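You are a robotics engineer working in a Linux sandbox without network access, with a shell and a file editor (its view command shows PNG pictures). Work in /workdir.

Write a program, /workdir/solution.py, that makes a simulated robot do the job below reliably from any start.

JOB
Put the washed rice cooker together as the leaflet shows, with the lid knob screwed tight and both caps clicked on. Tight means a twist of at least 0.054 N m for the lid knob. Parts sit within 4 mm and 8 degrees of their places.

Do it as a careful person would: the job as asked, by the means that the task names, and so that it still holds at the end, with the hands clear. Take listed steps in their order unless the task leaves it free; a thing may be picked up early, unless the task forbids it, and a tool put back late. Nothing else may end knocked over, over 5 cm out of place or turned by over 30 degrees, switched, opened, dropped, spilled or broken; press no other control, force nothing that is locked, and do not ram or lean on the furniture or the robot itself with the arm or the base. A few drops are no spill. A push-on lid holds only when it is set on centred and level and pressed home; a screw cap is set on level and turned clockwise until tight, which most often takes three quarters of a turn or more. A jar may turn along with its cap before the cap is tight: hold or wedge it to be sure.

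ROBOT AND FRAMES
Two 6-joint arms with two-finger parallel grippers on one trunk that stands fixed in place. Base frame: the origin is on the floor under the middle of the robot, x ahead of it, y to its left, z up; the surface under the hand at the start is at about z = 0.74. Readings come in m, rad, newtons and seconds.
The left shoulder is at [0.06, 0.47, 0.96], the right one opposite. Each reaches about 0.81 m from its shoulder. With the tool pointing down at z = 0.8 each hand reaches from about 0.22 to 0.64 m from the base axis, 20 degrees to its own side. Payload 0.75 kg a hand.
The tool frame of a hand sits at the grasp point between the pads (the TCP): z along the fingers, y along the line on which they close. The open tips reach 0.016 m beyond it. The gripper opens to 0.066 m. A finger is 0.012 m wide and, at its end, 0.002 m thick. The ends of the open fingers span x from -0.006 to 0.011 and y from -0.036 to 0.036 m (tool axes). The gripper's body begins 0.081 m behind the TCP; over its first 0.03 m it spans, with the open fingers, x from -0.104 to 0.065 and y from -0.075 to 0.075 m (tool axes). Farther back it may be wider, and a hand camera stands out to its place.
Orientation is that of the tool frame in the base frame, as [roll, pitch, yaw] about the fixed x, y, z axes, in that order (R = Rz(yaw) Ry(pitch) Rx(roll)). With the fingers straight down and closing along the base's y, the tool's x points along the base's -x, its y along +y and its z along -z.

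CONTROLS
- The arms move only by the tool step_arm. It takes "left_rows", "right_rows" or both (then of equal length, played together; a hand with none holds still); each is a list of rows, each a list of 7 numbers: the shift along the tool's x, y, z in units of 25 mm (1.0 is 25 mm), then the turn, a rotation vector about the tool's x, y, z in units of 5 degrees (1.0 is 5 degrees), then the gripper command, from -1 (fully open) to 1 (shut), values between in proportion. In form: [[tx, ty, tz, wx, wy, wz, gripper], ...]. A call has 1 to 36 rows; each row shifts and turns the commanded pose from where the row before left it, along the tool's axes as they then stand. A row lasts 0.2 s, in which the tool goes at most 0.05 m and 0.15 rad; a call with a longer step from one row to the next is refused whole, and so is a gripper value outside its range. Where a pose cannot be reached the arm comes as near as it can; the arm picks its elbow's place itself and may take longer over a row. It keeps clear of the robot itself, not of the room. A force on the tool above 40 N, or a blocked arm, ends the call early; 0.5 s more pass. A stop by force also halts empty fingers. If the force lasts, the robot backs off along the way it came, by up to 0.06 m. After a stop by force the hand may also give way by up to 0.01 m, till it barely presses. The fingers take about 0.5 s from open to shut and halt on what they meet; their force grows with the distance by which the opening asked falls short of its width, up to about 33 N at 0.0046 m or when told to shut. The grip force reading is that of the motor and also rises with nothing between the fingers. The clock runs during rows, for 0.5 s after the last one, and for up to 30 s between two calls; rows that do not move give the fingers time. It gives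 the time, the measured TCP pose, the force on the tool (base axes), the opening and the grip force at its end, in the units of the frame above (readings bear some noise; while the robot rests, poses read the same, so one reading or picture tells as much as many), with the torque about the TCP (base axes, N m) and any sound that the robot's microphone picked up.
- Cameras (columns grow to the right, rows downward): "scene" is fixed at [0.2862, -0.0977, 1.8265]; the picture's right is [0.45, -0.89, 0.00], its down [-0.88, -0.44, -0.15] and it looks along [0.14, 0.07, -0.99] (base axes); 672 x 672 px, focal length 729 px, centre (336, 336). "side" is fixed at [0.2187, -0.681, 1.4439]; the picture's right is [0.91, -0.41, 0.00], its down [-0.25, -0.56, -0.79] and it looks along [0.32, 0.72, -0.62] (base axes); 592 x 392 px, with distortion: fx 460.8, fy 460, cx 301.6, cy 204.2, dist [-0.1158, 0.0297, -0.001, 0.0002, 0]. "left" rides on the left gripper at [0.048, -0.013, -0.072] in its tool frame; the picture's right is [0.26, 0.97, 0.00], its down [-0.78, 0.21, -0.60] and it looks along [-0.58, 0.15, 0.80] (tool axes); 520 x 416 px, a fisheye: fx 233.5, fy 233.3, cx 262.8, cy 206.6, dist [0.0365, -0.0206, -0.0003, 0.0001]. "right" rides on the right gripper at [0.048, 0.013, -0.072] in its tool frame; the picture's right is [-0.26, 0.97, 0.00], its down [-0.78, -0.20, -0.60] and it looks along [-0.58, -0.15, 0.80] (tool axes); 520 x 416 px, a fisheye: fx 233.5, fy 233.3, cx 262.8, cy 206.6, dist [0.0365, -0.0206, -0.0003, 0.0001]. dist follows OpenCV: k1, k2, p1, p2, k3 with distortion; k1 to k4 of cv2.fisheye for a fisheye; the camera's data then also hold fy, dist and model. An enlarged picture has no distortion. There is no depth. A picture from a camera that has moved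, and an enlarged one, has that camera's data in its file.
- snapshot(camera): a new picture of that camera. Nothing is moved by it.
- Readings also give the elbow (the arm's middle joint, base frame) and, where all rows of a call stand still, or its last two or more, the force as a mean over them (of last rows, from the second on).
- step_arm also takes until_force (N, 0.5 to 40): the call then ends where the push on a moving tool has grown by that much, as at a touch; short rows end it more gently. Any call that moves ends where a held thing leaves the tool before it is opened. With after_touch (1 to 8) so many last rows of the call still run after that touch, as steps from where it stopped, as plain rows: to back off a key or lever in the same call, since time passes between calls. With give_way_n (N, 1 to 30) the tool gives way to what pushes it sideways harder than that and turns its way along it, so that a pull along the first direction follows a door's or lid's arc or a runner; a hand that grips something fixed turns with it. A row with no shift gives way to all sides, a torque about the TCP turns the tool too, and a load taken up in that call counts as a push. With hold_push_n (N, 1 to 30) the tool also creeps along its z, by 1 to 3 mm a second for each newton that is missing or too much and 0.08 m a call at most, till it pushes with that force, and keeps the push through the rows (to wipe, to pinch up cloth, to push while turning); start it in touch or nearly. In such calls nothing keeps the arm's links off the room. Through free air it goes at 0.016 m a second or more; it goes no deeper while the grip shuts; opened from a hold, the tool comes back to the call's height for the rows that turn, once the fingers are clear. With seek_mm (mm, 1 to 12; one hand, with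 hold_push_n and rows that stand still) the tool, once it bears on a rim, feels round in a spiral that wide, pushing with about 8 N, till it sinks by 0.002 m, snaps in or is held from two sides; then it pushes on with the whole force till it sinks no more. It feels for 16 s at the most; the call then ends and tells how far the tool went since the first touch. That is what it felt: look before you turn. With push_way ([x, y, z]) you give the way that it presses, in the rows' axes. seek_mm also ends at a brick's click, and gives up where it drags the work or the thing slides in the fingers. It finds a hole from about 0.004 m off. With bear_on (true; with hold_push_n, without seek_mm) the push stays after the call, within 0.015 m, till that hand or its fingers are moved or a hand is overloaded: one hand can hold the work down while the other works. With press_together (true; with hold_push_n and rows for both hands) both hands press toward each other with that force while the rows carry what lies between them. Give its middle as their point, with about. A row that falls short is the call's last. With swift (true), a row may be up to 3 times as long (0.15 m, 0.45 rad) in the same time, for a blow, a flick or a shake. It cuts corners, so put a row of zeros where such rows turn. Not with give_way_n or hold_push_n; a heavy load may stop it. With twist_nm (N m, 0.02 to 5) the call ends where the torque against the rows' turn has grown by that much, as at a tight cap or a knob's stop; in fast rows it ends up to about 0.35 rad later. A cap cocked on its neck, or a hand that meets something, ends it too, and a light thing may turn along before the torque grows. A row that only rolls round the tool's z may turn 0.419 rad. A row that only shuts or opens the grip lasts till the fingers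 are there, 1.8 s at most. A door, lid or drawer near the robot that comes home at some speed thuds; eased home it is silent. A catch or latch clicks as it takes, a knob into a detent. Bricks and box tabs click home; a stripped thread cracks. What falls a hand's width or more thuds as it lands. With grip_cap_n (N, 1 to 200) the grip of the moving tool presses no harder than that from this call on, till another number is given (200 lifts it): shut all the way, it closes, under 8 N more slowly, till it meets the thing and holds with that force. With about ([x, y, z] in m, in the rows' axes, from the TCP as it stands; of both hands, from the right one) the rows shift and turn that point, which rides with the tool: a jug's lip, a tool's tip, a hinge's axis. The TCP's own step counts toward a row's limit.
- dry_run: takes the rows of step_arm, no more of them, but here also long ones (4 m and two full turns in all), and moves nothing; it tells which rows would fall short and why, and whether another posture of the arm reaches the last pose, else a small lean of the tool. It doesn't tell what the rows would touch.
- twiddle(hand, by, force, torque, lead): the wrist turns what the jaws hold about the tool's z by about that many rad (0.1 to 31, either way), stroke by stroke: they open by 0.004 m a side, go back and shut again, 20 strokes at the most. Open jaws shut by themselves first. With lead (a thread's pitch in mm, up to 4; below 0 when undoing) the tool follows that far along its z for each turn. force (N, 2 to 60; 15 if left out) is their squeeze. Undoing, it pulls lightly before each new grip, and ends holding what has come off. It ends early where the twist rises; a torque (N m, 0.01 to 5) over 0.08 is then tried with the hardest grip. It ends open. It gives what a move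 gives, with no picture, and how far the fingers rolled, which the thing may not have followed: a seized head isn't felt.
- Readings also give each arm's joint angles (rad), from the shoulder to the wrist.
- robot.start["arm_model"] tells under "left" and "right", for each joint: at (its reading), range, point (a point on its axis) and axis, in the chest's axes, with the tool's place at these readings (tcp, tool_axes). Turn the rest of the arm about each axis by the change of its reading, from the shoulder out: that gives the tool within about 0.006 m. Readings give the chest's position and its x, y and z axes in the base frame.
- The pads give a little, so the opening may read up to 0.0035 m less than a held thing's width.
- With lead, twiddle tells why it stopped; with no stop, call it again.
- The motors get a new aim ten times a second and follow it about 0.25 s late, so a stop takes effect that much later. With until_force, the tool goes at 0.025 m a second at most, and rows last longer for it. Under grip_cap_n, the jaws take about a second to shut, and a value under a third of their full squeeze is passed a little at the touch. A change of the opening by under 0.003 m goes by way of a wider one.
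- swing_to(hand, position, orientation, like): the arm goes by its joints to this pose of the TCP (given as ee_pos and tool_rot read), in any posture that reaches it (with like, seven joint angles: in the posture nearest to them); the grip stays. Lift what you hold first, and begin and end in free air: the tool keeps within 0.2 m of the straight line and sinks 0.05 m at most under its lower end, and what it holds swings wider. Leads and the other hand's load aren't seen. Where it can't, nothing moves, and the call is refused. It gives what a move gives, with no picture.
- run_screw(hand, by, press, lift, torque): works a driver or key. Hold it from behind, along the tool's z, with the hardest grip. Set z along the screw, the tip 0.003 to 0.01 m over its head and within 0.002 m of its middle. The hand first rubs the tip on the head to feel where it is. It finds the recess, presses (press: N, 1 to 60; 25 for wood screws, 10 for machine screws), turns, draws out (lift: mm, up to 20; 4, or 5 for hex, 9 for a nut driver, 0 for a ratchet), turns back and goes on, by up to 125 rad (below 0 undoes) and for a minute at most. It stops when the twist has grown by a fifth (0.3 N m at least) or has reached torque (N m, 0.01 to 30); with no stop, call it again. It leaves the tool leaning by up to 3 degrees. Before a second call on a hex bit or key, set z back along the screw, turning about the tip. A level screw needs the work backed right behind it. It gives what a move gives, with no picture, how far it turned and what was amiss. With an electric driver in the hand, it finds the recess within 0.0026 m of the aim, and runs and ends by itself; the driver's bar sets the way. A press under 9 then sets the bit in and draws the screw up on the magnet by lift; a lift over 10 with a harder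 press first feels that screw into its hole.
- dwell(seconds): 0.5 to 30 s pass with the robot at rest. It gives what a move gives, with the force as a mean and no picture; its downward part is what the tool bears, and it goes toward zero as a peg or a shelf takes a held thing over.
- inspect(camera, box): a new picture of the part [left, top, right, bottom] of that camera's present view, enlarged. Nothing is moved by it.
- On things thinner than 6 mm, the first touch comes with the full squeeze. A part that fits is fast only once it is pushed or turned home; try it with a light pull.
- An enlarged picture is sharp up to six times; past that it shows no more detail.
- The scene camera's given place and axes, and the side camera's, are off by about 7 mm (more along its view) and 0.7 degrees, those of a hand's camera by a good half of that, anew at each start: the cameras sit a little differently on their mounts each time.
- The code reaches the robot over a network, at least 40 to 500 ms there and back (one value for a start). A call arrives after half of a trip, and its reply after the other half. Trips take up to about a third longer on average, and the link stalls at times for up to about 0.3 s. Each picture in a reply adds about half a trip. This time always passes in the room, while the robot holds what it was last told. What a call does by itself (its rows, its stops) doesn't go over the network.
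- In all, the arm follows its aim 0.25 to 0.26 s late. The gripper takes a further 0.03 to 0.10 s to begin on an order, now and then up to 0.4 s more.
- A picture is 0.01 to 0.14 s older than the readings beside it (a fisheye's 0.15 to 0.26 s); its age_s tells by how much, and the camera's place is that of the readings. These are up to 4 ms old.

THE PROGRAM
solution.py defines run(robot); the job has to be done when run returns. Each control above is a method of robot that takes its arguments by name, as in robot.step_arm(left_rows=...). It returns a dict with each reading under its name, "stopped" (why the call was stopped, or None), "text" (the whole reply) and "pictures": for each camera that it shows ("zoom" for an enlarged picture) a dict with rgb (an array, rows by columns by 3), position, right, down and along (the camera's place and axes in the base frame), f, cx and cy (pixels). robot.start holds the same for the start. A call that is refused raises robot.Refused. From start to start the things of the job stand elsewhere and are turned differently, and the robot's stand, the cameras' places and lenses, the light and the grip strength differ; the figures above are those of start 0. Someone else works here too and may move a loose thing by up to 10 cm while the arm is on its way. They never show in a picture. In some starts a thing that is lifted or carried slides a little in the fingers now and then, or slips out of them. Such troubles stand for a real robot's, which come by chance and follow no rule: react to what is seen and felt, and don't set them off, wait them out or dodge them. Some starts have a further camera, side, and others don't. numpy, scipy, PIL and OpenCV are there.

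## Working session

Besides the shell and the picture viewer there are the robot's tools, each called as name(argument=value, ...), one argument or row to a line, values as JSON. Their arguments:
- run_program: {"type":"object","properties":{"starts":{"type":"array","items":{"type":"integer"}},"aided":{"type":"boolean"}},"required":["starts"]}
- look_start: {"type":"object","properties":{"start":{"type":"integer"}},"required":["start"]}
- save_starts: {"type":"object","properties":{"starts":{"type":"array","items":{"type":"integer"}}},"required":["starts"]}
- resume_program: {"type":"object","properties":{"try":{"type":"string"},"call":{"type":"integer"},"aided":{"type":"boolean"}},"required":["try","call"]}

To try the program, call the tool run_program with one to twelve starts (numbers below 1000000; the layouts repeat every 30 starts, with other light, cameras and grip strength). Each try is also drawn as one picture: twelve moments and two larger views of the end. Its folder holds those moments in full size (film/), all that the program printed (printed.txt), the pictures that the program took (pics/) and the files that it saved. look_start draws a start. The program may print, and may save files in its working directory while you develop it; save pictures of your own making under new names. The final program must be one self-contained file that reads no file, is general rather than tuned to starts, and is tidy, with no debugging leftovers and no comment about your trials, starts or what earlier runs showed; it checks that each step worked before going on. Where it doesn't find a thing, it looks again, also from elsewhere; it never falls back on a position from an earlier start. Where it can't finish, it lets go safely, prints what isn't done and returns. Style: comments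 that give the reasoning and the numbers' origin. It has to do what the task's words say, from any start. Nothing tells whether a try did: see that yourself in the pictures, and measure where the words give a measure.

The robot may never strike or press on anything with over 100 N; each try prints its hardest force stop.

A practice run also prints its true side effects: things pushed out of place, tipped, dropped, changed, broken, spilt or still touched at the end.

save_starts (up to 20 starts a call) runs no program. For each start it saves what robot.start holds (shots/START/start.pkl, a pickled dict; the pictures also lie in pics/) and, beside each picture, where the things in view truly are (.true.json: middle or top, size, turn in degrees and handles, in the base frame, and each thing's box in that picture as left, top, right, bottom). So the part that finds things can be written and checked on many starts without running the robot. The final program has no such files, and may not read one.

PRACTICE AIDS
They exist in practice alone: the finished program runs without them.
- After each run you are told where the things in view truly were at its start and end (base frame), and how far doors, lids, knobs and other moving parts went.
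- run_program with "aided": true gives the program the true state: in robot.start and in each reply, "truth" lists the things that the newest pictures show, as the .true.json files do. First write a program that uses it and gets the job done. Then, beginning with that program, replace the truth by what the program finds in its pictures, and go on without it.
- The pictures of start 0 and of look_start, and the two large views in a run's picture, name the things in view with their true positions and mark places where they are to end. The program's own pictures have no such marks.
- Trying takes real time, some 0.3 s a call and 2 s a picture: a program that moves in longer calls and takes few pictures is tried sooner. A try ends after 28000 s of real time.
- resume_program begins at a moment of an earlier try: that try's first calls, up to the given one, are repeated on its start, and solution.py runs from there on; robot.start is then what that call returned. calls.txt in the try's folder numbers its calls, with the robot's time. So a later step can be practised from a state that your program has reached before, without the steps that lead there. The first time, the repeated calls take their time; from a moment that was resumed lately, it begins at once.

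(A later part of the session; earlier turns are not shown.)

run_program(
  starts=[30,31,32,33,34,35,36,37,38,39,41,43],
  aided=true,
)

```text
start 30: the program ran to its end; ended at 11 s after 13 calls; force stops 0; side effects: none; picture: runs/026_start30/film.png
truly, at the start (base frame, m): inner pot middle [0.536, 0.279, 0.789], turned -90.0 degrees; steam basket middle [0.369, 0.279, 0.768], turned -90.0 degrees; cooker lid middle [0.623, -0.178, 0.768], turned 93.0 degrees; drip cup middle [0.352, 0.161, 0.769], turned 36.0 degrees; paddle holder middle [0.337, -0.057, 0.771], turned 12.0 degrees; rice paddle middle [0.356, -0.222, 0.824], turned -90.0 degrees; lid knob middle [0.262, 0.022, 0.755], turned 96.0 degrees; vent cap middle [0.406, -0.237, 0.757], turned -154.0 degrees; switch cap middle [0.265, 0.226, 0.748], turned -109.0 degrees; rice cooker middle [0.501, 0.065, 0.802], turned -90.0 degrees; walnut board middle [0.451, 0.054, 0.761], turned -90.0 degrees; tamari flask middle [0.316, -0.355, 0.756], turned -87.0 degrees; mirin flask middle [0.391, -0.355, 0.756], turned -94.0 degrees
truly, at the end (base frame, m): inner pot middle [0.536, 0.279, 0.789], turned -90.0 degrees; steam basket middle [0.369, 0.279, 0.768], turned -90.0 degrees; cooker lid middle [0.623, -0.178, 0.768], turned 93.0 degrees; drip cup middle [0.352, 0.161, 0.769], turned 36.0 degrees; paddle holder middle [0.337, -0.057, 0.771], turned 12.0 degrees; rice paddle middle [0.356, -0.222, 0.824], turned -90.0 degrees; lid knob middle [0.262, 0.022, 0.755], turned 96.0 degrees; vent cap middle [0.406, -0.237, 0.757], turned -154.0 degrees; switch cap middle [0.265, 0.226, 0.748], turned -109.0 degrees; tamari flask middle [0.316, -0.355, 0.756], turned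 -87.0 degrees; brown carton left bottom flap middle [0.336, -0.525, 0.748], turned to 0.0 degrees (shut 90.0, open 0.0); mirin flask middle [0.391, -0.355, 0.756], turned -94.0 degrees; dinner tray middle [0.394, 0.534, 0.749], turned -90.0 degrees; brown carton front bottom flap middle [0.332, -0.555, 0.742], turned to 0.0 degrees (shut 90.0, open 0.0); brown carton left wall middle [0.416, -0.525, 0.748], turned to 2.0 degrees (shut 90.0, open 0.0); brown carton middle [0.416, -0.555, 0.742], turned -90.0 degrees
truly, parts that move: brown carton left bottom flap turns from 90 (shut) to 0 (open) degrees: 0 at the start, 0 to 0 on the way, 0 at the end; brown carton front bottom flap turns from 90 (shut) to 0 (open) degrees: 0 at the start, 0 to 0 on the way, 0 at the end; brown carton left wall turns from 90 (shut) to 0 (open) degrees: 2 at the start, 2 to 2 on the way, 2 at the end

start 31: the program ran to its end; ended at 16 s after 13 calls; force stops 0; side effects: none; picture: runs/026_start31/film.png
truly, at the start (base frame, m): inner pot middle [0.586, 0.279, 0.789], turned -90.0 degrees; steam basket middle [0.367, 0.26, 0.768], turned 88.0 degrees; cooker lid middle [0.619, -0.143, 0.769], turned -80.0 degrees; drip cup middle [0.35, 0.136, 0.769], turned 101.0 degrees; paddle holder middle [0.499, -0.247, 0.771], turned 86.0 degrees; rice paddle middle [0.406, -0.222, 0.824], turned -90.0 degrees; lid knob middle [0.324, -0.206, 0.756], turned -74.0 degrees; vent cap middle [0.506, -0.089, 0.757], turned -121.0 degrees; switch cap middle [0.33, 0.081, 0.754], turned 56.0 degrees; walnut board middle [0.501, 0.054, 0.761], turned -90.0 degrees; rice cooker middle [0.551, 0.065, 0.802], turned -90.0 degrees; tamari flask middle [0.366,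 -0.355, 0.756], turned -87.0 degrees; mirin flask middle [0.441, -0.355, 0.756], turned -94.0 degrees; starch packet middle [0.521, -0.353, 0.758], turned -85.0 degrees; sesame tin middle [0.606, -0.31, 0.759], turned -82.0 degrees; ginger tin middle [0.611, -0.39, 0.76], turned -102.0 degrees
truly, at the end (base frame, m): inner pot middle [0.586, 0.279, 0.789], turned -90.0 degrees; steam basket middle [0.367, 0.26, 0.768], turned 88.0 degrees; cooker lid middle [0.619, -0.143, 0.769], turned -80.0 degrees; drip cup middle [0.35, 0.136, 0.769], turned 101.0 degrees; paddle holder middle [0.499, -0.247, 0.771], turned 86.0 degrees; rice paddle middle [0.406, -0.222, 0.824], turned -90.0 degrees; lid knob middle [0.324, -0.206, 0.756], turned -74.0 degrees; vent cap middle [0.506, -0.089, 0.757], turned -121.0 degrees; switch cap middle [0.33, 0.081, 0.754], turned 56.0 degrees; tamari flask middle [0.366, -0.355, 0.756], turned -87.0 degrees; brown carton left bottom flap middle [0.386, -0.525, 0.748], turned to 0.0 degrees (shut 90.0, open 0.0); brown carton front bottom flap middle [0.382, -0.555, 0.742], turned to 0.0 degrees (shut 90.0, open 0.0); dinner tray middle [0.444, 0.534, 0.749], turned -90.0 degrees; mirin flask middle [0.441, -0.355, 0.756], turned -94.0 degrees; brown carton left wall middle [0.466, -0.525, 0.748], turned to 2.0 degrees (shut 90.0, open 0.0); brown carton middle [0.466, -0.555, 0.742], turned -90.0 degrees
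truly, parts that move: brown carton left bottom flap turns from 90 (shut) to 0 (open) degrees: 0 at the start, 0 to 0 on the way, 0 at the end; brown carton front bottom flap turns from 90 (shut) to 0 (open) degrees: 0 at the start, 0 to 0 on the way, 0 at the end; brown carton left wall turns from 90 (shut) to 0 (open) degrees: 2 at the start, 2 to 2 on the way, 2 at the end

start 32: the program ran to its end; ended at 16 s after 13 calls; force stops 0; side effects: none; picture: runs/026_start32/film.png
truly, at the start (base frame, m): inner pot middle [0.586, 0.279, 0.789], turned -90.0 degrees; steam basket middle [0.419, 0.279, 0.768], turned -90.0 degrees; cooker lid middle [0.542, -0.163, 0.769], turned -35.0 degrees; drip cup middle [0.413, -0.013, 0.769], turned -124.0 degrees; paddle holder middle [0.392, -0.063, 0.771], turned -93.0 degrees; rice paddle middle [0.406, -0.222, 0.824], turned -90.0 degrees; lid knob middle [0.324, -0.158, 0.757], turned 102.0 degrees; vent cap middle [0.414, -0.189, 0.757], turned -32.0 degrees; switch cap middle [0.356, 0.08, 0.757], turned 114.0 degrees; tamari flask middle [0.366, -0.355, 0.756], turned -87.0 degrees; mirin flask middle [0.441, -0.355, 0.756], turned -94.0 degrees; rice cooker middle [0.551, 0.065, 0.802], turned -90.0 degrees; walnut board middle [0.501, 0.054, 0.761], turned -90.0 degrees; starch packet middle [0.521, -0.353, 0.758], turned -85.0 degrees; sesame tin middle [0.606, -0.31, 0.759], turned -82.0 degrees; dinner tray middle [0.444, 0.534, 0.749], turned -90.0 degrees
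truly, at the end (base frame, m): inner pot middle [0.586, 0.279, 0.789], turned -90.0 degrees; steam basket middle [0.419, 0.279, 0.768], turned -90.0 degrees; cooker lid middle [0.542, -0.163, 0.769], turned -35.0 degrees; drip cup middle [0.413, -0.013, 0.769], turned -124.0 degrees; paddle holder middle [0.392, -0.063, 0.771], turned -93.0 degrees; rice paddle middle [0.406, -0.222, 0.824], turned -90.0 degrees; lid knob middle [0.324, -0.158, 0.757], turned 102.0 degrees; vent cap middle [0.414, -0.189, 0.757], turned -32.0 degrees; switch cap middle [0.356, 0.08, 0.757], turned 114.0 degrees; tamari flask middle [0.366, -0.355, 0.756], turned -87.0 degrees; brown carton left bottom flap middle [0.386, -0.525, 0.748], turned to 0.0 degrees (shut 90.0, open 0.0); brown carton front bottom flap middle [0.382, -0.555, 0.742], turned to 0.0 degrees (shut 90.0, open 0.0); dinner tray middle [0.444, 0.534, 0.749], turned -90.0 degrees; mirin flask middle [0.441, -0.355, 0.756], turned -94.0 degrees; brown carton left wall middle [0.466, -0.525, 0.748], turned to 2.0 degrees (shut 90.0, open 0.0); brown carton middle [0.466, -0.555, 0.742], turned -90.0 degrees
truly, parts that move: brown carton left bottom flap turns from 90 (shut) to 0 (open) degrees: 0 at the start, 0 to 0 on the way, 0 at the end; brown carton front bottom flap turns from 90 (shut) to 0 (open) degrees: 0 at the start, 0 to 0 on the way, 0 at the end; brown carton left wall turns from 90 (shut) to 0 (open) degrees: 2 at the start, 2 to 2 on the way, 2 at the end

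start 33: the program ran to its end; ended at 11 s after 13 calls; force stops 0; side effects: none; picture: runs/026_start33/film.png
truly, at the start (base frame, m): inner pot middle [0.536, 0.329, 0.789], turned -90.0 degrees; steam basket middle [0.369, 0.329, 0.768], turned -90.0 degrees; cooker lid middle [0.626, -0.132, 0.768], turned -76.0 degrees; drip cup middle [0.316, 0.218, 0.769], turned 30.0 degrees; paddle holder middle [0.316, -0.081, 0.771], turned 144.0 degrees; rice paddle middle [0.356, -0.172, 0.824], turned -90.0 degrees; lid knob middle [0.289, 0.129, 0.761], turned 174.0 degrees; vent cap middle [0.314, 0.028, 0.757], turned 35.0 degrees; switch cap middle [0.509, -0.08, 0.757], turned -119.0 degrees; tamari flask middle [0.316, -0.305, 0.756], turned -87.0 degrees; mirin flask middle [0.391, -0.305, 0.756], turned -94.0 degrees; starch packet middle [0.471, -0.303, 0.758], turned -85.0 degrees; rice cooker middle [0.501, 0.115, 0.802], turned -90.0 degrees; walnut board middle [0.451, 0.104, 0.761], turned -90.0 degrees; sesame tin middle [0.556, -0.26, 0.759], turned -82.0 degrees; ginger tin middle [0.561, -0.34, 0.76], turned -102.0 degrees
truly, at the end (base frame, m): inner pot middle [0.536, 0.329, 0.789], turned -90.0 degrees; steam basket middle [0.369, 0.329, 0.768], turned -90.0 degrees; cooker lid middle [0.626, -0.132, 0.768], turned -76.0 degrees; drip cup middle [0.316, 0.218, 0.769], turned 30.0 degrees; paddle holder middle [0.316, -0.081, 0.771], turned 144.0 degrees; rice paddle middle [0.356, -0.172, 0.824], turned -90.0 degrees; lid knob middle [0.289, 0.129, 0.761], turned 174.0 degrees; vent cap middle [0.314, 0.028, 0.757], turned 35.0 degrees; switch cap middle [0.509, -0.08, 0.757], turned -119.0 degrees; brown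 carton left bottom flap middle [0.336, -0.475, 0.748], turned to 0.0 degrees (shut 90.0, open 0.0); brown carton front bottom flap middle [0.332, -0.505, 0.742], turned to 0.0 degrees (shut 90.0, open 0.0); brown carton left wall middle [0.416, -0.475, 0.748], turned to 2.0 degrees (shut 90.0, open 0.0); tamari flask middle [0.316, -0.305, 0.756], turned -87.0 degrees; brown carton middle [0.416, -0.505, 0.742], turned -90.0 degrees; dinner tray middle [0.394, 0.584, 0.749], turned -90.0 degrees; mirin flask middle [0.391, -0.305, 0.756], turned -94.0 degrees
truly, parts that move: brown carton left bottom flap turns from 90 (shut) to 0 (open) degrees: 0 at the start, 0 to 0 on the way, 0 at the end; brown carton front bottom flap turns from 90 (shut) to 0 (open) degrees: 0 at the start, 0 to 0 on the way, 0 at the end; brown carton left wall turns from 90 (shut) to 0 (open) degrees: 2 at the start, 2 to 2 on the way, 2 at the end

start 34: the program ran to its end; ended at 14 s after 13 calls; force stops 0; side effects: none; picture: runs/026_start34/film.png
truly, at the start (base frame, m): inner pot middle [0.536, 0.229, 0.789], turned -90.0 degrees; steam basket middle [0.369, 0.229, 0.768], turned -90.0 degrees; cooker lid middle [0.583, -0.185, 0.769], turned -91.0 degrees; drip cup middle [0.313, -0.045, 0.769], turned 96.0 degrees; paddle holder middle [0.292, 0.008, 0.771], turned -106.0 degrees; rice paddle middle [0.356, -0.272, 0.824], turned -90.0 degrees; lid knob middle [0.352, -0.201, 0.761], turned 173.0 degrees; vent cap middle [0.354, -0.003, 0.757], turned -92.0 degrees; switch cap middle [0.458, -0.149, 0.757], turned 161.0 degrees; rice cooker middle [0.501, 0.015, 0.802], turned -90.0 degrees; walnut board middle [0.451, 0.004, 0.761],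 turned -90.0 degrees; tamari flask middle [0.316, -0.405, 0.756], turned -87.0 degrees; mirin flask middle [0.391, -0.405, 0.756], turned -94.0 degrees; green teacup middle [0.674, 0.139, 0.773], turned -90.0 degrees; starch packet middle [0.471, -0.403, 0.758], turned -85.0 degrees; white cruet middle [0.666, 0.219, 0.778], turned -50.0 degrees
truly, at the end (base frame, m): inner pot middle [0.536, 0.229, 0.789], turned -90.0 degrees; steam basket middle [0.369, 0.229, 0.768], turned -90.0 degrees; cooker lid middle [0.583, -0.185, 0.769], turned -91.0 degrees; drip cup middle [0.313, -0.045, 0.769], turned 96.0 degrees; paddle holder middle [0.292, 0.008, 0.771], turned -106.0 degrees; rice paddle middle [0.356, -0.272, 0.824], turned -90.0 degrees; lid knob middle [0.352, -0.201, 0.761], turned 173.0 degrees; vent cap middle [0.354, -0.003, 0.757], turned -92.0 degrees; switch cap middle [0.458, -0.149, 0.757], turned 161.0 degrees; tamari flask middle [0.316, -0.405, 0.756], turned -87.0 degrees; mirin flask middle [0.391, -0.405, 0.756], turned -94.0 degrees; dinner tray middle [0.394, 0.484, 0.749], turned -90.0 degrees; brown carton left bottom flap middle [0.336, -0.575, 0.748], turned to 0.0 degrees (shut 90.0, open 0.0); starch packet middle [0.471, -0.403, 0.758], turned -85.0 degrees; brown carton front bottom flap middle [0.332, -0.605, 0.742], turned to 0.0 degrees (shut 90.0, open 0.0); brown carton left wall middle [0.416, -0.575, 0.748], turned to 2.0 degrees (shut 90.0, open 0.0)
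truly, parts that move: brown carton left bottom flap turns from 90 (shut) to 0 (open) degrees: 0 at the start, 0 to 0 on the way, 0 at the end; brown carton front bottom flap turns from 90 (shut) to 0 (open) degrees: 0 at the start, 0 to 0 on the way, 0 at the end; brown carton left wall turns from 90 (shut) to 0 (open) degrees: 2 at the start, 2 to 2 on the way, 2 at the end

start 35: the program ran to its end; ended at 11 s after 13 calls; force stops 0; side effects: none; picture: runs/026_start35/film.png
truly, at the start (base frame, m): inner pot middle [0.536, 0.229, 0.789], turned -90.0 degrees; steam basket middle [0.349, 0.238, 0.768], turned 83.0 degrees; cooker lid middle [0.611, -0.213, 0.769], turned 69.0 degrees; drip cup middle [0.34, -0.144, 0.769], turned -106.0 degrees; paddle holder middle [0.418, -0.139, 0.771], turned 81.0 degrees; rice paddle middle [0.356, -0.272, 0.824], turned -90.0 degrees; lid knob middle [0.272, -0.151, 0.756], turned 53.0 degrees; vent cap middle [0.268, -0.261, 0.747], turned -168.0 degrees; switch cap middle [0.379, 0.008, 0.757], turned -88.0 degrees; rice cooker middle [0.501, 0.015, 0.802], turned -90.0 degrees; walnut board middle [0.451, 0.004, 0.761], turned -90.0 degrees; tamari flask middle [0.316, -0.405, 0.756], turned -87.0 degrees; mirin flask middle [0.391, -0.405, 0.756], turned -94.0 degrees
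truly, at the end (base frame, m): inner pot middle [0.536, 0.229, 0.789], turned -90.0 degrees; steam basket middle [0.349, 0.238, 0.768], turned 83.0 degrees; cooker lid middle [0.611, -0.213, 0.769], turned 69.0 degrees; drip cup middle [0.34, -0.144, 0.769], turned -106.0 degrees; paddle holder middle [0.418, -0.139, 0.771], turned 81.0 degrees; rice paddle middle [0.356, -0.272, 0.824], turned -90.0 degrees; lid knob middle [0.272, -0.151, 0.756], turned 53.0 degrees; vent cap middle [0.268, -0.261, 0.747], turned -168.0 degrees; switch cap middle [0.379, 0.008, 0.757], turned -88.0 degrees; tamari flask middle [0.316, -0.405, 0.756], turned -87.0 degrees; mirin flask middle [0.391, -0.405, 0.756], turned -94.0 degrees; dinner tray middle [0.394, 0.484, 0.749], turned -90.0 degrees; brown carton left bottom flap middle [0.336, -0.575, 0.748], turned to 0.0 degrees (shut 90.0, open 0.0); starch packet middle [0.471, -0.403, 0.758], turned -85.0 degrees; brown carton front bottom flap middle [0.332, -0.605, 0.742], turned to 0.0 degrees (shut 90.0, open 0.0); brown carton left wall middle [0.416, -0.575, 0.748], turned to 2.0 degrees (shut 90.0, open 0.0)
truly, parts that move: brown carton left bottom flap turns from 90 (shut) to 0 (open) degrees: 0 at the start, 0 to 0 on the way, 0 at the end; brown carton front bottom flap turns from 90 (shut) to 0 (open) degrees: 0 at the start, 0 to 0 on the way, 0 at the end; brown carton left wall turns from 90 (shut) to 0 (open) degrees: 2 at the start, 2 to 2 on the way, 2 at the end

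start 36: the program ran to its end; ended at 14 s after 13 calls; force stops 0; side effects: none; picture: runs/026_start36/film.png
truly, at the start (base frame, m): inner pot middle [0.536, 0.329, 0.789], turned -90.0 degrees; steam basket middle [0.324, 0.322, 0.768], turned -76.0 degrees; cooker lid middle [0.506, -0.135, 0.769], turned 16.0 degrees; drip cup middle [0.352, 0.147, 0.769], turned 101.0 degrees; paddle holder middle [0.298, -0.108, 0.771], turned 116.0 degrees; rice paddle middle [0.356, -0.172, 0.824], turned -90.0 degrees; lid knob middle [0.36, 0.007, 0.761], turned 96.0 degrees; vent cap middle [0.343, 0.213, 0.757], turned 143.0 degrees; switch cap middle [0.375, -0.113, 0.757], turned 72.0 degrees; rice cooker middle [0.501, 0.115, 0.802], turned -90.0 degrees; tamari flask middle [0.316, -0.305, 0.756], turned -87.0 degrees; mirin flask middle [0.391, -0.305, 0.756], turned -94.0 degrees; walnut board middle [0.451, 0.104, 0.761], turned -90.0 degrees; starch packet middle [0.471, -0.303, 0.758], turned -85.0 degrees; sesame tin middle [0.556, -0.26, 0.759], turned -82.0 degrees; ginger tin middle [0.561, -0.34, 0.76], turned -102.0 degrees
truly, at the end (base frame, m): inner pot middle [0.536, 0.329, 0.789], turned -90.0 degrees; steam basket middle [0.324, 0.322, 0.768], turned -76.0 degrees; cooker lid middle [0.506, -0.135, 0.769], turned 16.0 degrees; drip cup middle [0.352, 0.147, 0.769], turned 101.0 degrees; paddle holder middle [0.298, -0.108, 0.771], turned 116.0 degrees; rice paddle middle [0.356, -0.172, 0.824], turned -90.0 degrees; lid knob middle [0.36, 0.007, 0.761], turned 96.0 degrees; vent cap middle [0.343, 0.213, 0.757], turned 143.0 degrees; switch cap middle [0.375, -0.113, 0.757], turned 72.0 degrees; brown carton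 left bottom flap middle [0.336, -0.475, 0.748], turned to 0.0 degrees (shut 90.0, open 0.0); brown carton front bottom flap middle [0.332, -0.505, 0.742], turned to 0.0 degrees (shut 90.0, open 0.0); brown carton left wall middle [0.416, -0.475, 0.748], turned to 2.0 degrees (shut 90.0, open 0.0); tamari flask middle [0.316, -0.305, 0.756], turned -87.0 degrees; brown carton middle [0.416, -0.505, 0.742], turned -90.0 degrees; dinner tray middle [0.394, 0.584, 0.749], turned -90.0 degrees; mirin flask middle [0.391, -0.305, 0.756], turned -94.0 degrees
truly, parts that move: brown carton left bottom flap turns from 90 (shut) to 0 (open) degrees: 0 at the start, 0 to 0 on the way, 0 at the end; brown carton front bottom flap turns from 90 (shut) to 0 (open) degrees: 0 at the start, 0 to 0 on the way, 0 at the end; brown carton left wall turns from 90 (shut) to 0 (open) degrees: 2 at the start, 2 to 2 on the way, 2 at the end

start 37: the program ran to its end; ended at 13 s after 13 calls; force stops 0; side effects: none; picture: runs/026_start37/film.png
truly, at the start (base frame, m): inner pot middle [0.586, 0.279, 0.789], turned -90.0 degrees; steam basket middle [0.419, 0.279, 0.768], turned -90.0 degrees; cooker lid middle [0.619, -0.172, 0.769], turned 134.0 degrees; drip cup middle [0.337, 0.144, 0.769], turned -97.0 degrees; paddle holder middle [0.484, -0.102, 0.771], turned -167.0 degrees; rice paddle middle [0.406, -0.222, 0.824], turned -90.0 degrees; lid knob middle [0.327, -0.081, 0.757], turned 173.0 degrees; vent cap middle [0.324, -0.239, 0.747], turned 110.0 degrees; switch cap middle [0.359, 0.049, 0.757], turned -51.0 degrees; tamari flask middle [0.366, -0.355, 0.756], turned -87.0 degrees; rice cooker middle [0.551, 0.065, 0.802], turned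 -90.0 degrees; walnut board middle [0.501, 0.054, 0.761], turned -90.0 degrees; mirin flask middle [0.441, -0.355, 0.756], turned -94.0 degrees; starch packet middle [0.521, -0.353, 0.758], turned -85.0 degrees; sesame tin middle [0.606, -0.31, 0.759], turned -82.0 degrees
truly, at the end (base frame, m): inner pot middle [0.586, 0.279, 0.789], turned -90.0 degrees; steam basket middle [0.419, 0.279, 0.768], turned -90.0 degrees; cooker lid middle [0.619, -0.172, 0.769], turned 134.0 degrees; drip cup middle [0.337, 0.144, 0.769], turned -97.0 degrees; paddle holder middle [0.484, -0.102, 0.771], turned -167.0 degrees; rice paddle middle [0.406, -0.222, 0.824], turned -90.0 degrees; lid knob middle [0.327, -0.081, 0.757], turned 173.0 degrees; vent cap middle [0.324, -0.239, 0.747], turned 110.0 degrees; switch cap middle [0.359, 0.049, 0.757], turned -51.0 degrees; tamari flask middle [0.366, -0.355, 0.756], turned -87.0 degrees; brown carton left bottom flap middle [0.386, -0.525, 0.748], turned to 0.0 degrees (shut 90.0, open 0.0); brown carton front bottom flap middle [0.382, -0.555, 0.742], turned to 0.0 degrees (shut 90.0, open 0.0); dinner tray middle [0.444, 0.534, 0.749], turned -90.0 degrees; mirin flask middle [0.441, -0.355, 0.756], turned -94.0 degrees; brown carton left wall middle [0.466, -0.525, 0.748], turned to 2.0 degrees (shut 90.0, open 0.0); brown carton middle [0.466, -0.555, 0.742], turned -90.0 degrees
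truly, parts that move: brown carton left bottom flap turns from 90 (shut) to 0 (open) degrees: 0 at the start, 0 to 0 on the way, 0 at the end; brown carton front bottom flap turns from 90 (shut) to 0 (open) degrees: 0 at the start, 0 to 0 on the way, 0 at the end; brown carton left wall turns from 90 (shut) to 0 (open) degrees: 2 at the start, 2 to 2 on the way, 2 at the end

start 38: the program ran to its end; ended at 9 s after 13 calls; force stops 0; side effects: none; picture: runs/026_start38/film.png
truly, at the start (base frame, m): inner pot middle [0.636, 0.229, 0.789], turned -90.0 degrees; steam basket middle [0.469, 0.229, 0.768], turned -90.0 degrees; cooker lid middle [0.671, -0.208, 0.769], turned -159.0 degrees; drip cup middle [0.416, -0.067, 0.769], turned -52.0 degrees; paddle holder middle [0.493, -0.196, 0.771], turned -173.0 degrees; rice paddle middle [0.456, -0.272, 0.824], turned -90.0 degrees; lid knob middle [0.367, 0.076, 0.751], turned 141.0 degrees; vent cap middle [0.458, 0.031, 0.757], turned 0.0 degrees; switch cap middle [0.545, -0.136, 0.757], turned -95.0 degrees; tamari flask middle [0.416, -0.405, 0.756], turned -87.0 degrees; mirin flask middle [0.491, -0.405, 0.756], turned -94.0 degrees; starch packet middle [0.571, -0.403, 0.758], turned -85.0 degrees; walnut board middle [0.551, 0.004, 0.761], turned -90.0 degrees; rice cooker middle [0.601, 0.015, 0.802], turned -90.0 degrees; sesame tin middle [0.656, -0.36, 0.759], turned -82.0 degrees; ginger tin middle [0.661, -0.44, 0.76], turned -102.0 degrees
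truly, at the end (base frame, m): inner pot middle [0.636, 0.229, 0.789], turned -90.0 degrees; steam basket middle [0.469, 0.229, 0.768], turned -90.0 degrees; cooker lid middle [0.671, -0.208, 0.769], turned -159.0 degrees; drip cup middle [0.416, -0.067, 0.769], turned -52.0 degrees; paddle holder middle [0.493, -0.196, 0.771], turned -173.0 degrees; rice paddle middle [0.456, -0.272, 0.824], turned -90.0 degrees; lid knob middle [0.367, 0.076, 0.751], turned 141.0 degrees; vent cap middle [0.458, 0.031, 0.757], turned 0.0 degrees; switch cap middle [0.545, -0.136, 0.757], turned -95.0 degrees; tamari flask middle [0.416, -0.405, 0.756], turned -87.0 degrees; brown carton left bottom flap middle [0.436, -0.575, 0.748], turned to 0.0 degrees (shut 90.0, open 0.0); mirin flask middle [0.491, -0.405, 0.756], turned -94.0 degrees; dinner tray middle [0.494, 0.484, 0.749], turned -90.0 degrees; brown carton front bottom flap middle [0.432, -0.605, 0.742], turned to 0.0 degrees (shut 90.0, open 0.0); brown carton left wall middle [0.516, -0.575, 0.748], turned to 2.0 degrees (shut 90.0, open 0.0); starch packet middle [0.571, -0.403, 0.758], turned -85.0 degrees
truly, parts that move: brown carton left bottom flap turns from 90 (shut) to 0 (open) degrees: 0 at the start, 0 to 0 on the way, 0 at the end; brown carton front bottom flap turns from 90 (shut) to 0 (open) degrees: 0 at the start, 0 to 0 on the way, 0 at the end; brown carton left wall turns from 90 (shut) to 0 (open) degrees: 2 at the start, 2 to 2 on the way, 2 at the end

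start 39: the program ran to its end; ended at 13 s after 13 calls; force stops 0; side effects: none; picture: runs/026_start39/film.png
truly, at the start (base frame, m): inner pot middle [0.597, 0.29, 0.789], turned -179.0 degrees; steam basket middle [0.419, 0.279, 0.768], turned -90.0 degrees; cooker lid middle [0.662, -0.161, 0.769], turned 89.0 degrees; drip cup middle [0.338, 0.049, 0.769], turned -48.0 degrees; paddle holder middle [0.521, -0.291, 0.754], turned 63.0 degrees; rice paddle middle [0.406, -0.222, 0.824], turned -90.0 degrees; lid knob middle [0.381, 0.13, 0.761], turned 33.0 degrees; vent cap middle [0.31, 0.172, 0.747], turned 177.0 degrees; switch cap middle [0.462, -0.203, 0.757], turned 79.0 degrees; walnut board middle [0.501, 0.054, 0.761], turned -90.0 degrees; rice cooker middle [0.551, 0.065, 0.802], turned -90.0 degrees; tamari flask middle [0.366, -0.355, 0.756], turned -87.0 degrees; mirin flask middle [0.441, -0.355, 0.756], turned -94.0 degrees
truly, at the end (base frame, m): inner pot middle [0.597, 0.29, 0.789], turned -179.0 degrees; steam basket middle [0.419, 0.279, 0.768], turned -90.0 degrees; cooker lid middle [0.662, -0.161, 0.769], turned 89.0 degrees; drip cup middle [0.338, 0.049, 0.769], turned -48.0 degrees; paddle holder middle [0.521, -0.291, 0.754], turned 63.0 degrees; rice paddle middle [0.406, -0.222, 0.824], turned -90.0 degrees; lid knob middle [0.381, 0.13, 0.761], turned 33.0 degrees; vent cap middle [0.31, 0.172, 0.747], turned 177.0 degrees; switch cap middle [0.462, -0.203, 0.757], turned 79.0 degrees; tamari flask middle [0.366, -0.355, 0.756], turned -87.0 degrees; brown carton left bottom flap middle [0.386, -0.525, 0.748], turned to 0.0 degrees (shut 90.0, open 0.0); brown carton front bottom flap middle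 [0.382, -0.555, 0.742], turned to 0.0 degrees (shut 90.0, open 0.0); mirin flask middle [0.441, -0.355, 0.756], turned -94.0 degrees; dinner tray middle [0.444, 0.534, 0.749], turned -90.0 degrees; brown carton left wall middle [0.466, -0.525, 0.748], turned to 2.0 degrees (shut 90.0, open 0.0); brown carton middle [0.466, -0.555, 0.742], turned -90.0 degrees
truly, parts that move: brown carton left bottom flap turns from 90 (shut) to 0 (open) degrees: 0 at the start, 0 to 0 on the way, 0 at the end; brown carton front bottom flap turns from 90 (shut) to 0 (open) degrees: 0 at the start, 0 to 0 on the way, 0 at the end; brown carton left wall turns from 90 (shut) to 0 (open) degrees: 2 at the start, 2 to 2 on the way, 2 at the end

start 41: the program ran to its end; ended at 11 s after 13 calls; force stops 0; side effects: none; picture: runs/026_start41/film.png
truly, at the start (base frame, m): inner pot middle [0.586, 0.279, 0.789], turned -90.0 degrees; steam basket middle [0.419, 0.279, 0.768], turned -90.0 degrees; cooker lid middle [0.539, -0.171, 0.769], turned 26.0 degrees; drip cup middle [0.419, -0.032, 0.769], turned -7.0 degrees; paddle holder middle [0.369, -0.281, 0.764], turned 93.0 degrees; rice paddle middle [0.406, -0.222, 0.824], turned -90.0 degrees; lid knob middle [0.361, -0.181, 0.761], turned 59.0 degrees; vent cap middle [0.306, -0.108, 0.747], turned 150.0 degrees; switch cap middle [0.319, 0.058, 0.747], turned 126.0 degrees; rice cooker middle [0.551, 0.065, 0.802], turned -90.0 degrees; walnut board middle [0.501, 0.054, 0.761], turned -90.0 degrees; tamari flask middle [0.366, -0.355, 0.756], turned -87.0 degrees; mirin flask middle [0.441, -0.355, 0.756], turned -94.0 degrees
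truly, at the end (base frame, m): inner pot middle [0.586, 0.279, 0.789], turned -90.0 degrees; steam basket middle [0.419, 0.279, 0.768], turned -90.0 degrees; cooker lid middle [0.539, -0.171, 0.769], turned 26.0 degrees; drip cup middle [0.419, -0.032, 0.769], turned -7.0 degrees; paddle holder middle [0.369, -0.281, 0.764], turned 93.0 degrees; rice paddle middle [0.406, -0.222, 0.824], turned -90.0 degrees; lid knob middle [0.361, -0.181, 0.761], turned 59.0 degrees; vent cap middle [0.306, -0.108, 0.747], turned 150.0 degrees; switch cap middle [0.319, 0.058, 0.747], turned 126.0 degrees; tamari flask middle [0.366, -0.355, 0.756], turned -87.0 degrees; brown carton left bottom flap middle [0.386, -0.525, 0.748], turned to 0.0 degrees (shut 90.0, open 0.0); brown carton front bottom flap middle [0.382, -0.555, 0.742], turned to 0.0 degrees (shut 90.0, open 0.0); mirin flask middle [0.441, -0.355, 0.756], turned -94.0 degrees; dinner tray middle [0.444, 0.534, 0.749], turned -90.0 degrees; brown carton left wall middle [0.466, -0.525, 0.748], turned to 2.0 degrees (shut 90.0, open 0.0); brown carton middle [0.466, -0.555, 0.742], turned -90.0 degrees
truly, parts that move: brown carton left bottom flap turns from 90 (shut) to 0 (open) degrees: 0 at the start, 0 to 0 on the way, 0 at the end; brown carton front bottom flap turns from 90 (shut) to 0 (open) degrees: 0 at the start, 0 to 0 on the way, 0 at the end; brown carton left wall turns from 90 (shut) to 0 (open) degrees: 2 at the start, 2 to 2 on the way, 2 at the end

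start 43: the program ran to its end; ended at 13 s after 13 calls; force stops 0; side effects: none; picture: runs/026_start43/film.png
truly, at the start (base frame, m): inner pot middle [0.571, 0.265, 0.789], turned -2.0 degrees; steam basket middle [0.419, 0.279, 0.768], turned -90.0 degrees; cooker lid middle [0.669, -0.147, 0.769], turned -77.0 degrees; drip cup middle [0.314, 0.215, 0.759], turned 10.0 degrees; paddle holder middle [0.352, -0.069, 0.771], turned 82.0 degrees; rice paddle middle [0.406, -0.222, 0.824], turned -90.0 degrees; lid knob middle [0.314, -0.14, 0.751], turned -6.0 degrees; vent cap middle [0.319, 0.019, 0.747], turned 54.0 degrees; switch cap middle [0.399, -0.188, 0.757], turned -30.0 degrees; tamari flask middle [0.366, -0.355, 0.756], turned -87.0 degrees; mirin flask middle [0.441, -0.355, 0.756], turned -94.0 degrees; walnut board middle [0.501, 0.054, 0.761], turned -90.0 degrees; rice cooker middle [0.551, 0.065, 0.802], turned -90.0 degrees; starch packet middle [0.521, -0.353, 0.758], turned -85.0 degrees; sesame tin middle [0.606, -0.31, 0.759], turned -82.0 degrees
truly, at the end (base frame, m): inner pot middle [0.571, 0.265, 0.789], turned -2.0 degrees; steam basket middle [0.419, 0.279, 0.768], turned -90.0 degrees; cooker lid middle [0.669, -0.147, 0.769], turned -77.0 degrees; drip cup middle [0.314, 0.215, 0.759], turned 10.0 degrees; paddle holder middle [0.352, -0.069, 0.771], turned 82.0 degrees; rice paddle middle [0.406, -0.222, 0.824], turned -90.0 degrees; lid knob middle [0.314, -0.14, 0.751], turned -6.0 degrees; vent cap middle [0.319, 0.019, 0.747], turned 54.0 degrees; switch cap middle [0.399, -0.188, 0.757], turned -30.0 degrees; tamari flask middle [0.366, -0.355, 0.756], turned -87.0 degrees; brown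 carton left bottom flap middle [0.386, -0.525, 0.748], turned to 0.0 degrees (shut 90.0, open 0.0); brown carton front bottom flap middle [0.382, -0.555, 0.742], turned to 0.0 degrees (shut 90.0, open 0.0); dinner tray middle [0.444, 0.534, 0.749], turned -90.0 degrees; mirin flask middle [0.441, -0.355, 0.756], turned -94.0 degrees; brown carton left wall middle [0.466, -0.525, 0.748], turned to 2.0 degrees (shut 90.0, open 0.0); brown carton middle [0.466, -0.555, 0.742], turned -90.0 degrees
truly, parts that move: brown carton left bottom flap turns from 90 (shut) to 0 (open) degrees: 0 at the start, 0 to 0 on the way, 0 at the end; brown carton front bottom flap turns from 90 (shut) to 0 (open) degrees: 0 at the start, 0 to 0 on the way, 0 at the end; brown carton left wall turns from 90 (shut) to 0 (open) degrees: 2 at the start, 2 to 2 on the way, 2 at the end
```

```bash
cd /workdir; for d in runs/026*; do echo $d $(head -1 $d/notes.txt) $(tail -1 $d/notes.txt); done; ls -l --time-style=full-iso runs/026*/start.pkl | awk '{print $7,$9}'
```

```text
runs/026_start30 [4 13s] cooker 0.47925850163479483 [524.2 50.7 763.8 -9.3 -10.5 -1.1] [13 21s] end
runs/026_start31 [4 15s] cooker 0.5003333076676041 [551.1 40.5 756.9 -4.7 6.5 -9.5] [13 27s] end
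runs/026_start32 [4 14s] cooker 0.5396643031110564 [560.8 61.2 753.6 6.5 -0.2 3.2] [13 26s] end
runs/026_start33 [4 14s] cooker 0.5340220853067963 [515.4 103.1 747.8 -5.1 -5.7 5.1] [13 23s] end
runs/026_start34 [4 12s] cooker 0.529466883015593 [525. 20.3 755. 3.4 -6.4 5.5] [13 20s] end
runs/026_start35 [4 13s] cooker 0.5454024958420445 [509.6 -1.3 747.1 -4.5 -1.4 -6.3] [13 22s] end
runs/026_start36 [4 14s] cooker 0.5350311166970669 [516.1 98.9 750.9 -7.6 0.1 -2.9] [13 25s] end
runs/026_start37 [4 12s] cooker 0.542976964476026 [570. 48.6 750.9 -7.4 -1.9 -0.3] [13 20s] end
runs/026_start38 [4 11s] cooker 0.5496360196880391 [628.1 -9.4 764.2 -14.6 -6.7 -2. ] [13 17s] end
runs/026_start39 [4 12s] cooker 0.5193610054341934 [572.5 61. 733.8 7.7 -3.9 8.8] [13 22s] end
runs/026_start41 [4 12s] cooker 0.5259979568829729 [559. 41.9 745.3 -6.9 -0.6 -3.5] [13 19s] end
runs/026_start43 [4 13s] cooker 0.48211893169221465 [560.1 58.3 748.8 0.8 5.7 -5.2] [13 24s] end
19:25:12.184722687 runs/026_start30/start.pkl
19:25:11.220722647 runs/026_start31/start.pkl
19:25:43.972724028 runs/026_start32/start.pkl
19:25:44.264724040 runs/026_start33/start.pkl
19:26:10.712725156 runs/026_start34/start.pkl
19:25:43.912724026 runs/026_start35/start.pkl
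19:25:09.644722580 runs/026_start36/start.pkl
19:26:10.728935316 runs/026_start37/start.pkl
19:26:06.451553307 runs/026_start38/start.pkl
19:25:42.004968951 runs/026_start39/start.pkl
19:26:11.700725198 runs/026_start41/start.pkl
19:25:12.228722689 runs/026_start43/start.pkl
```

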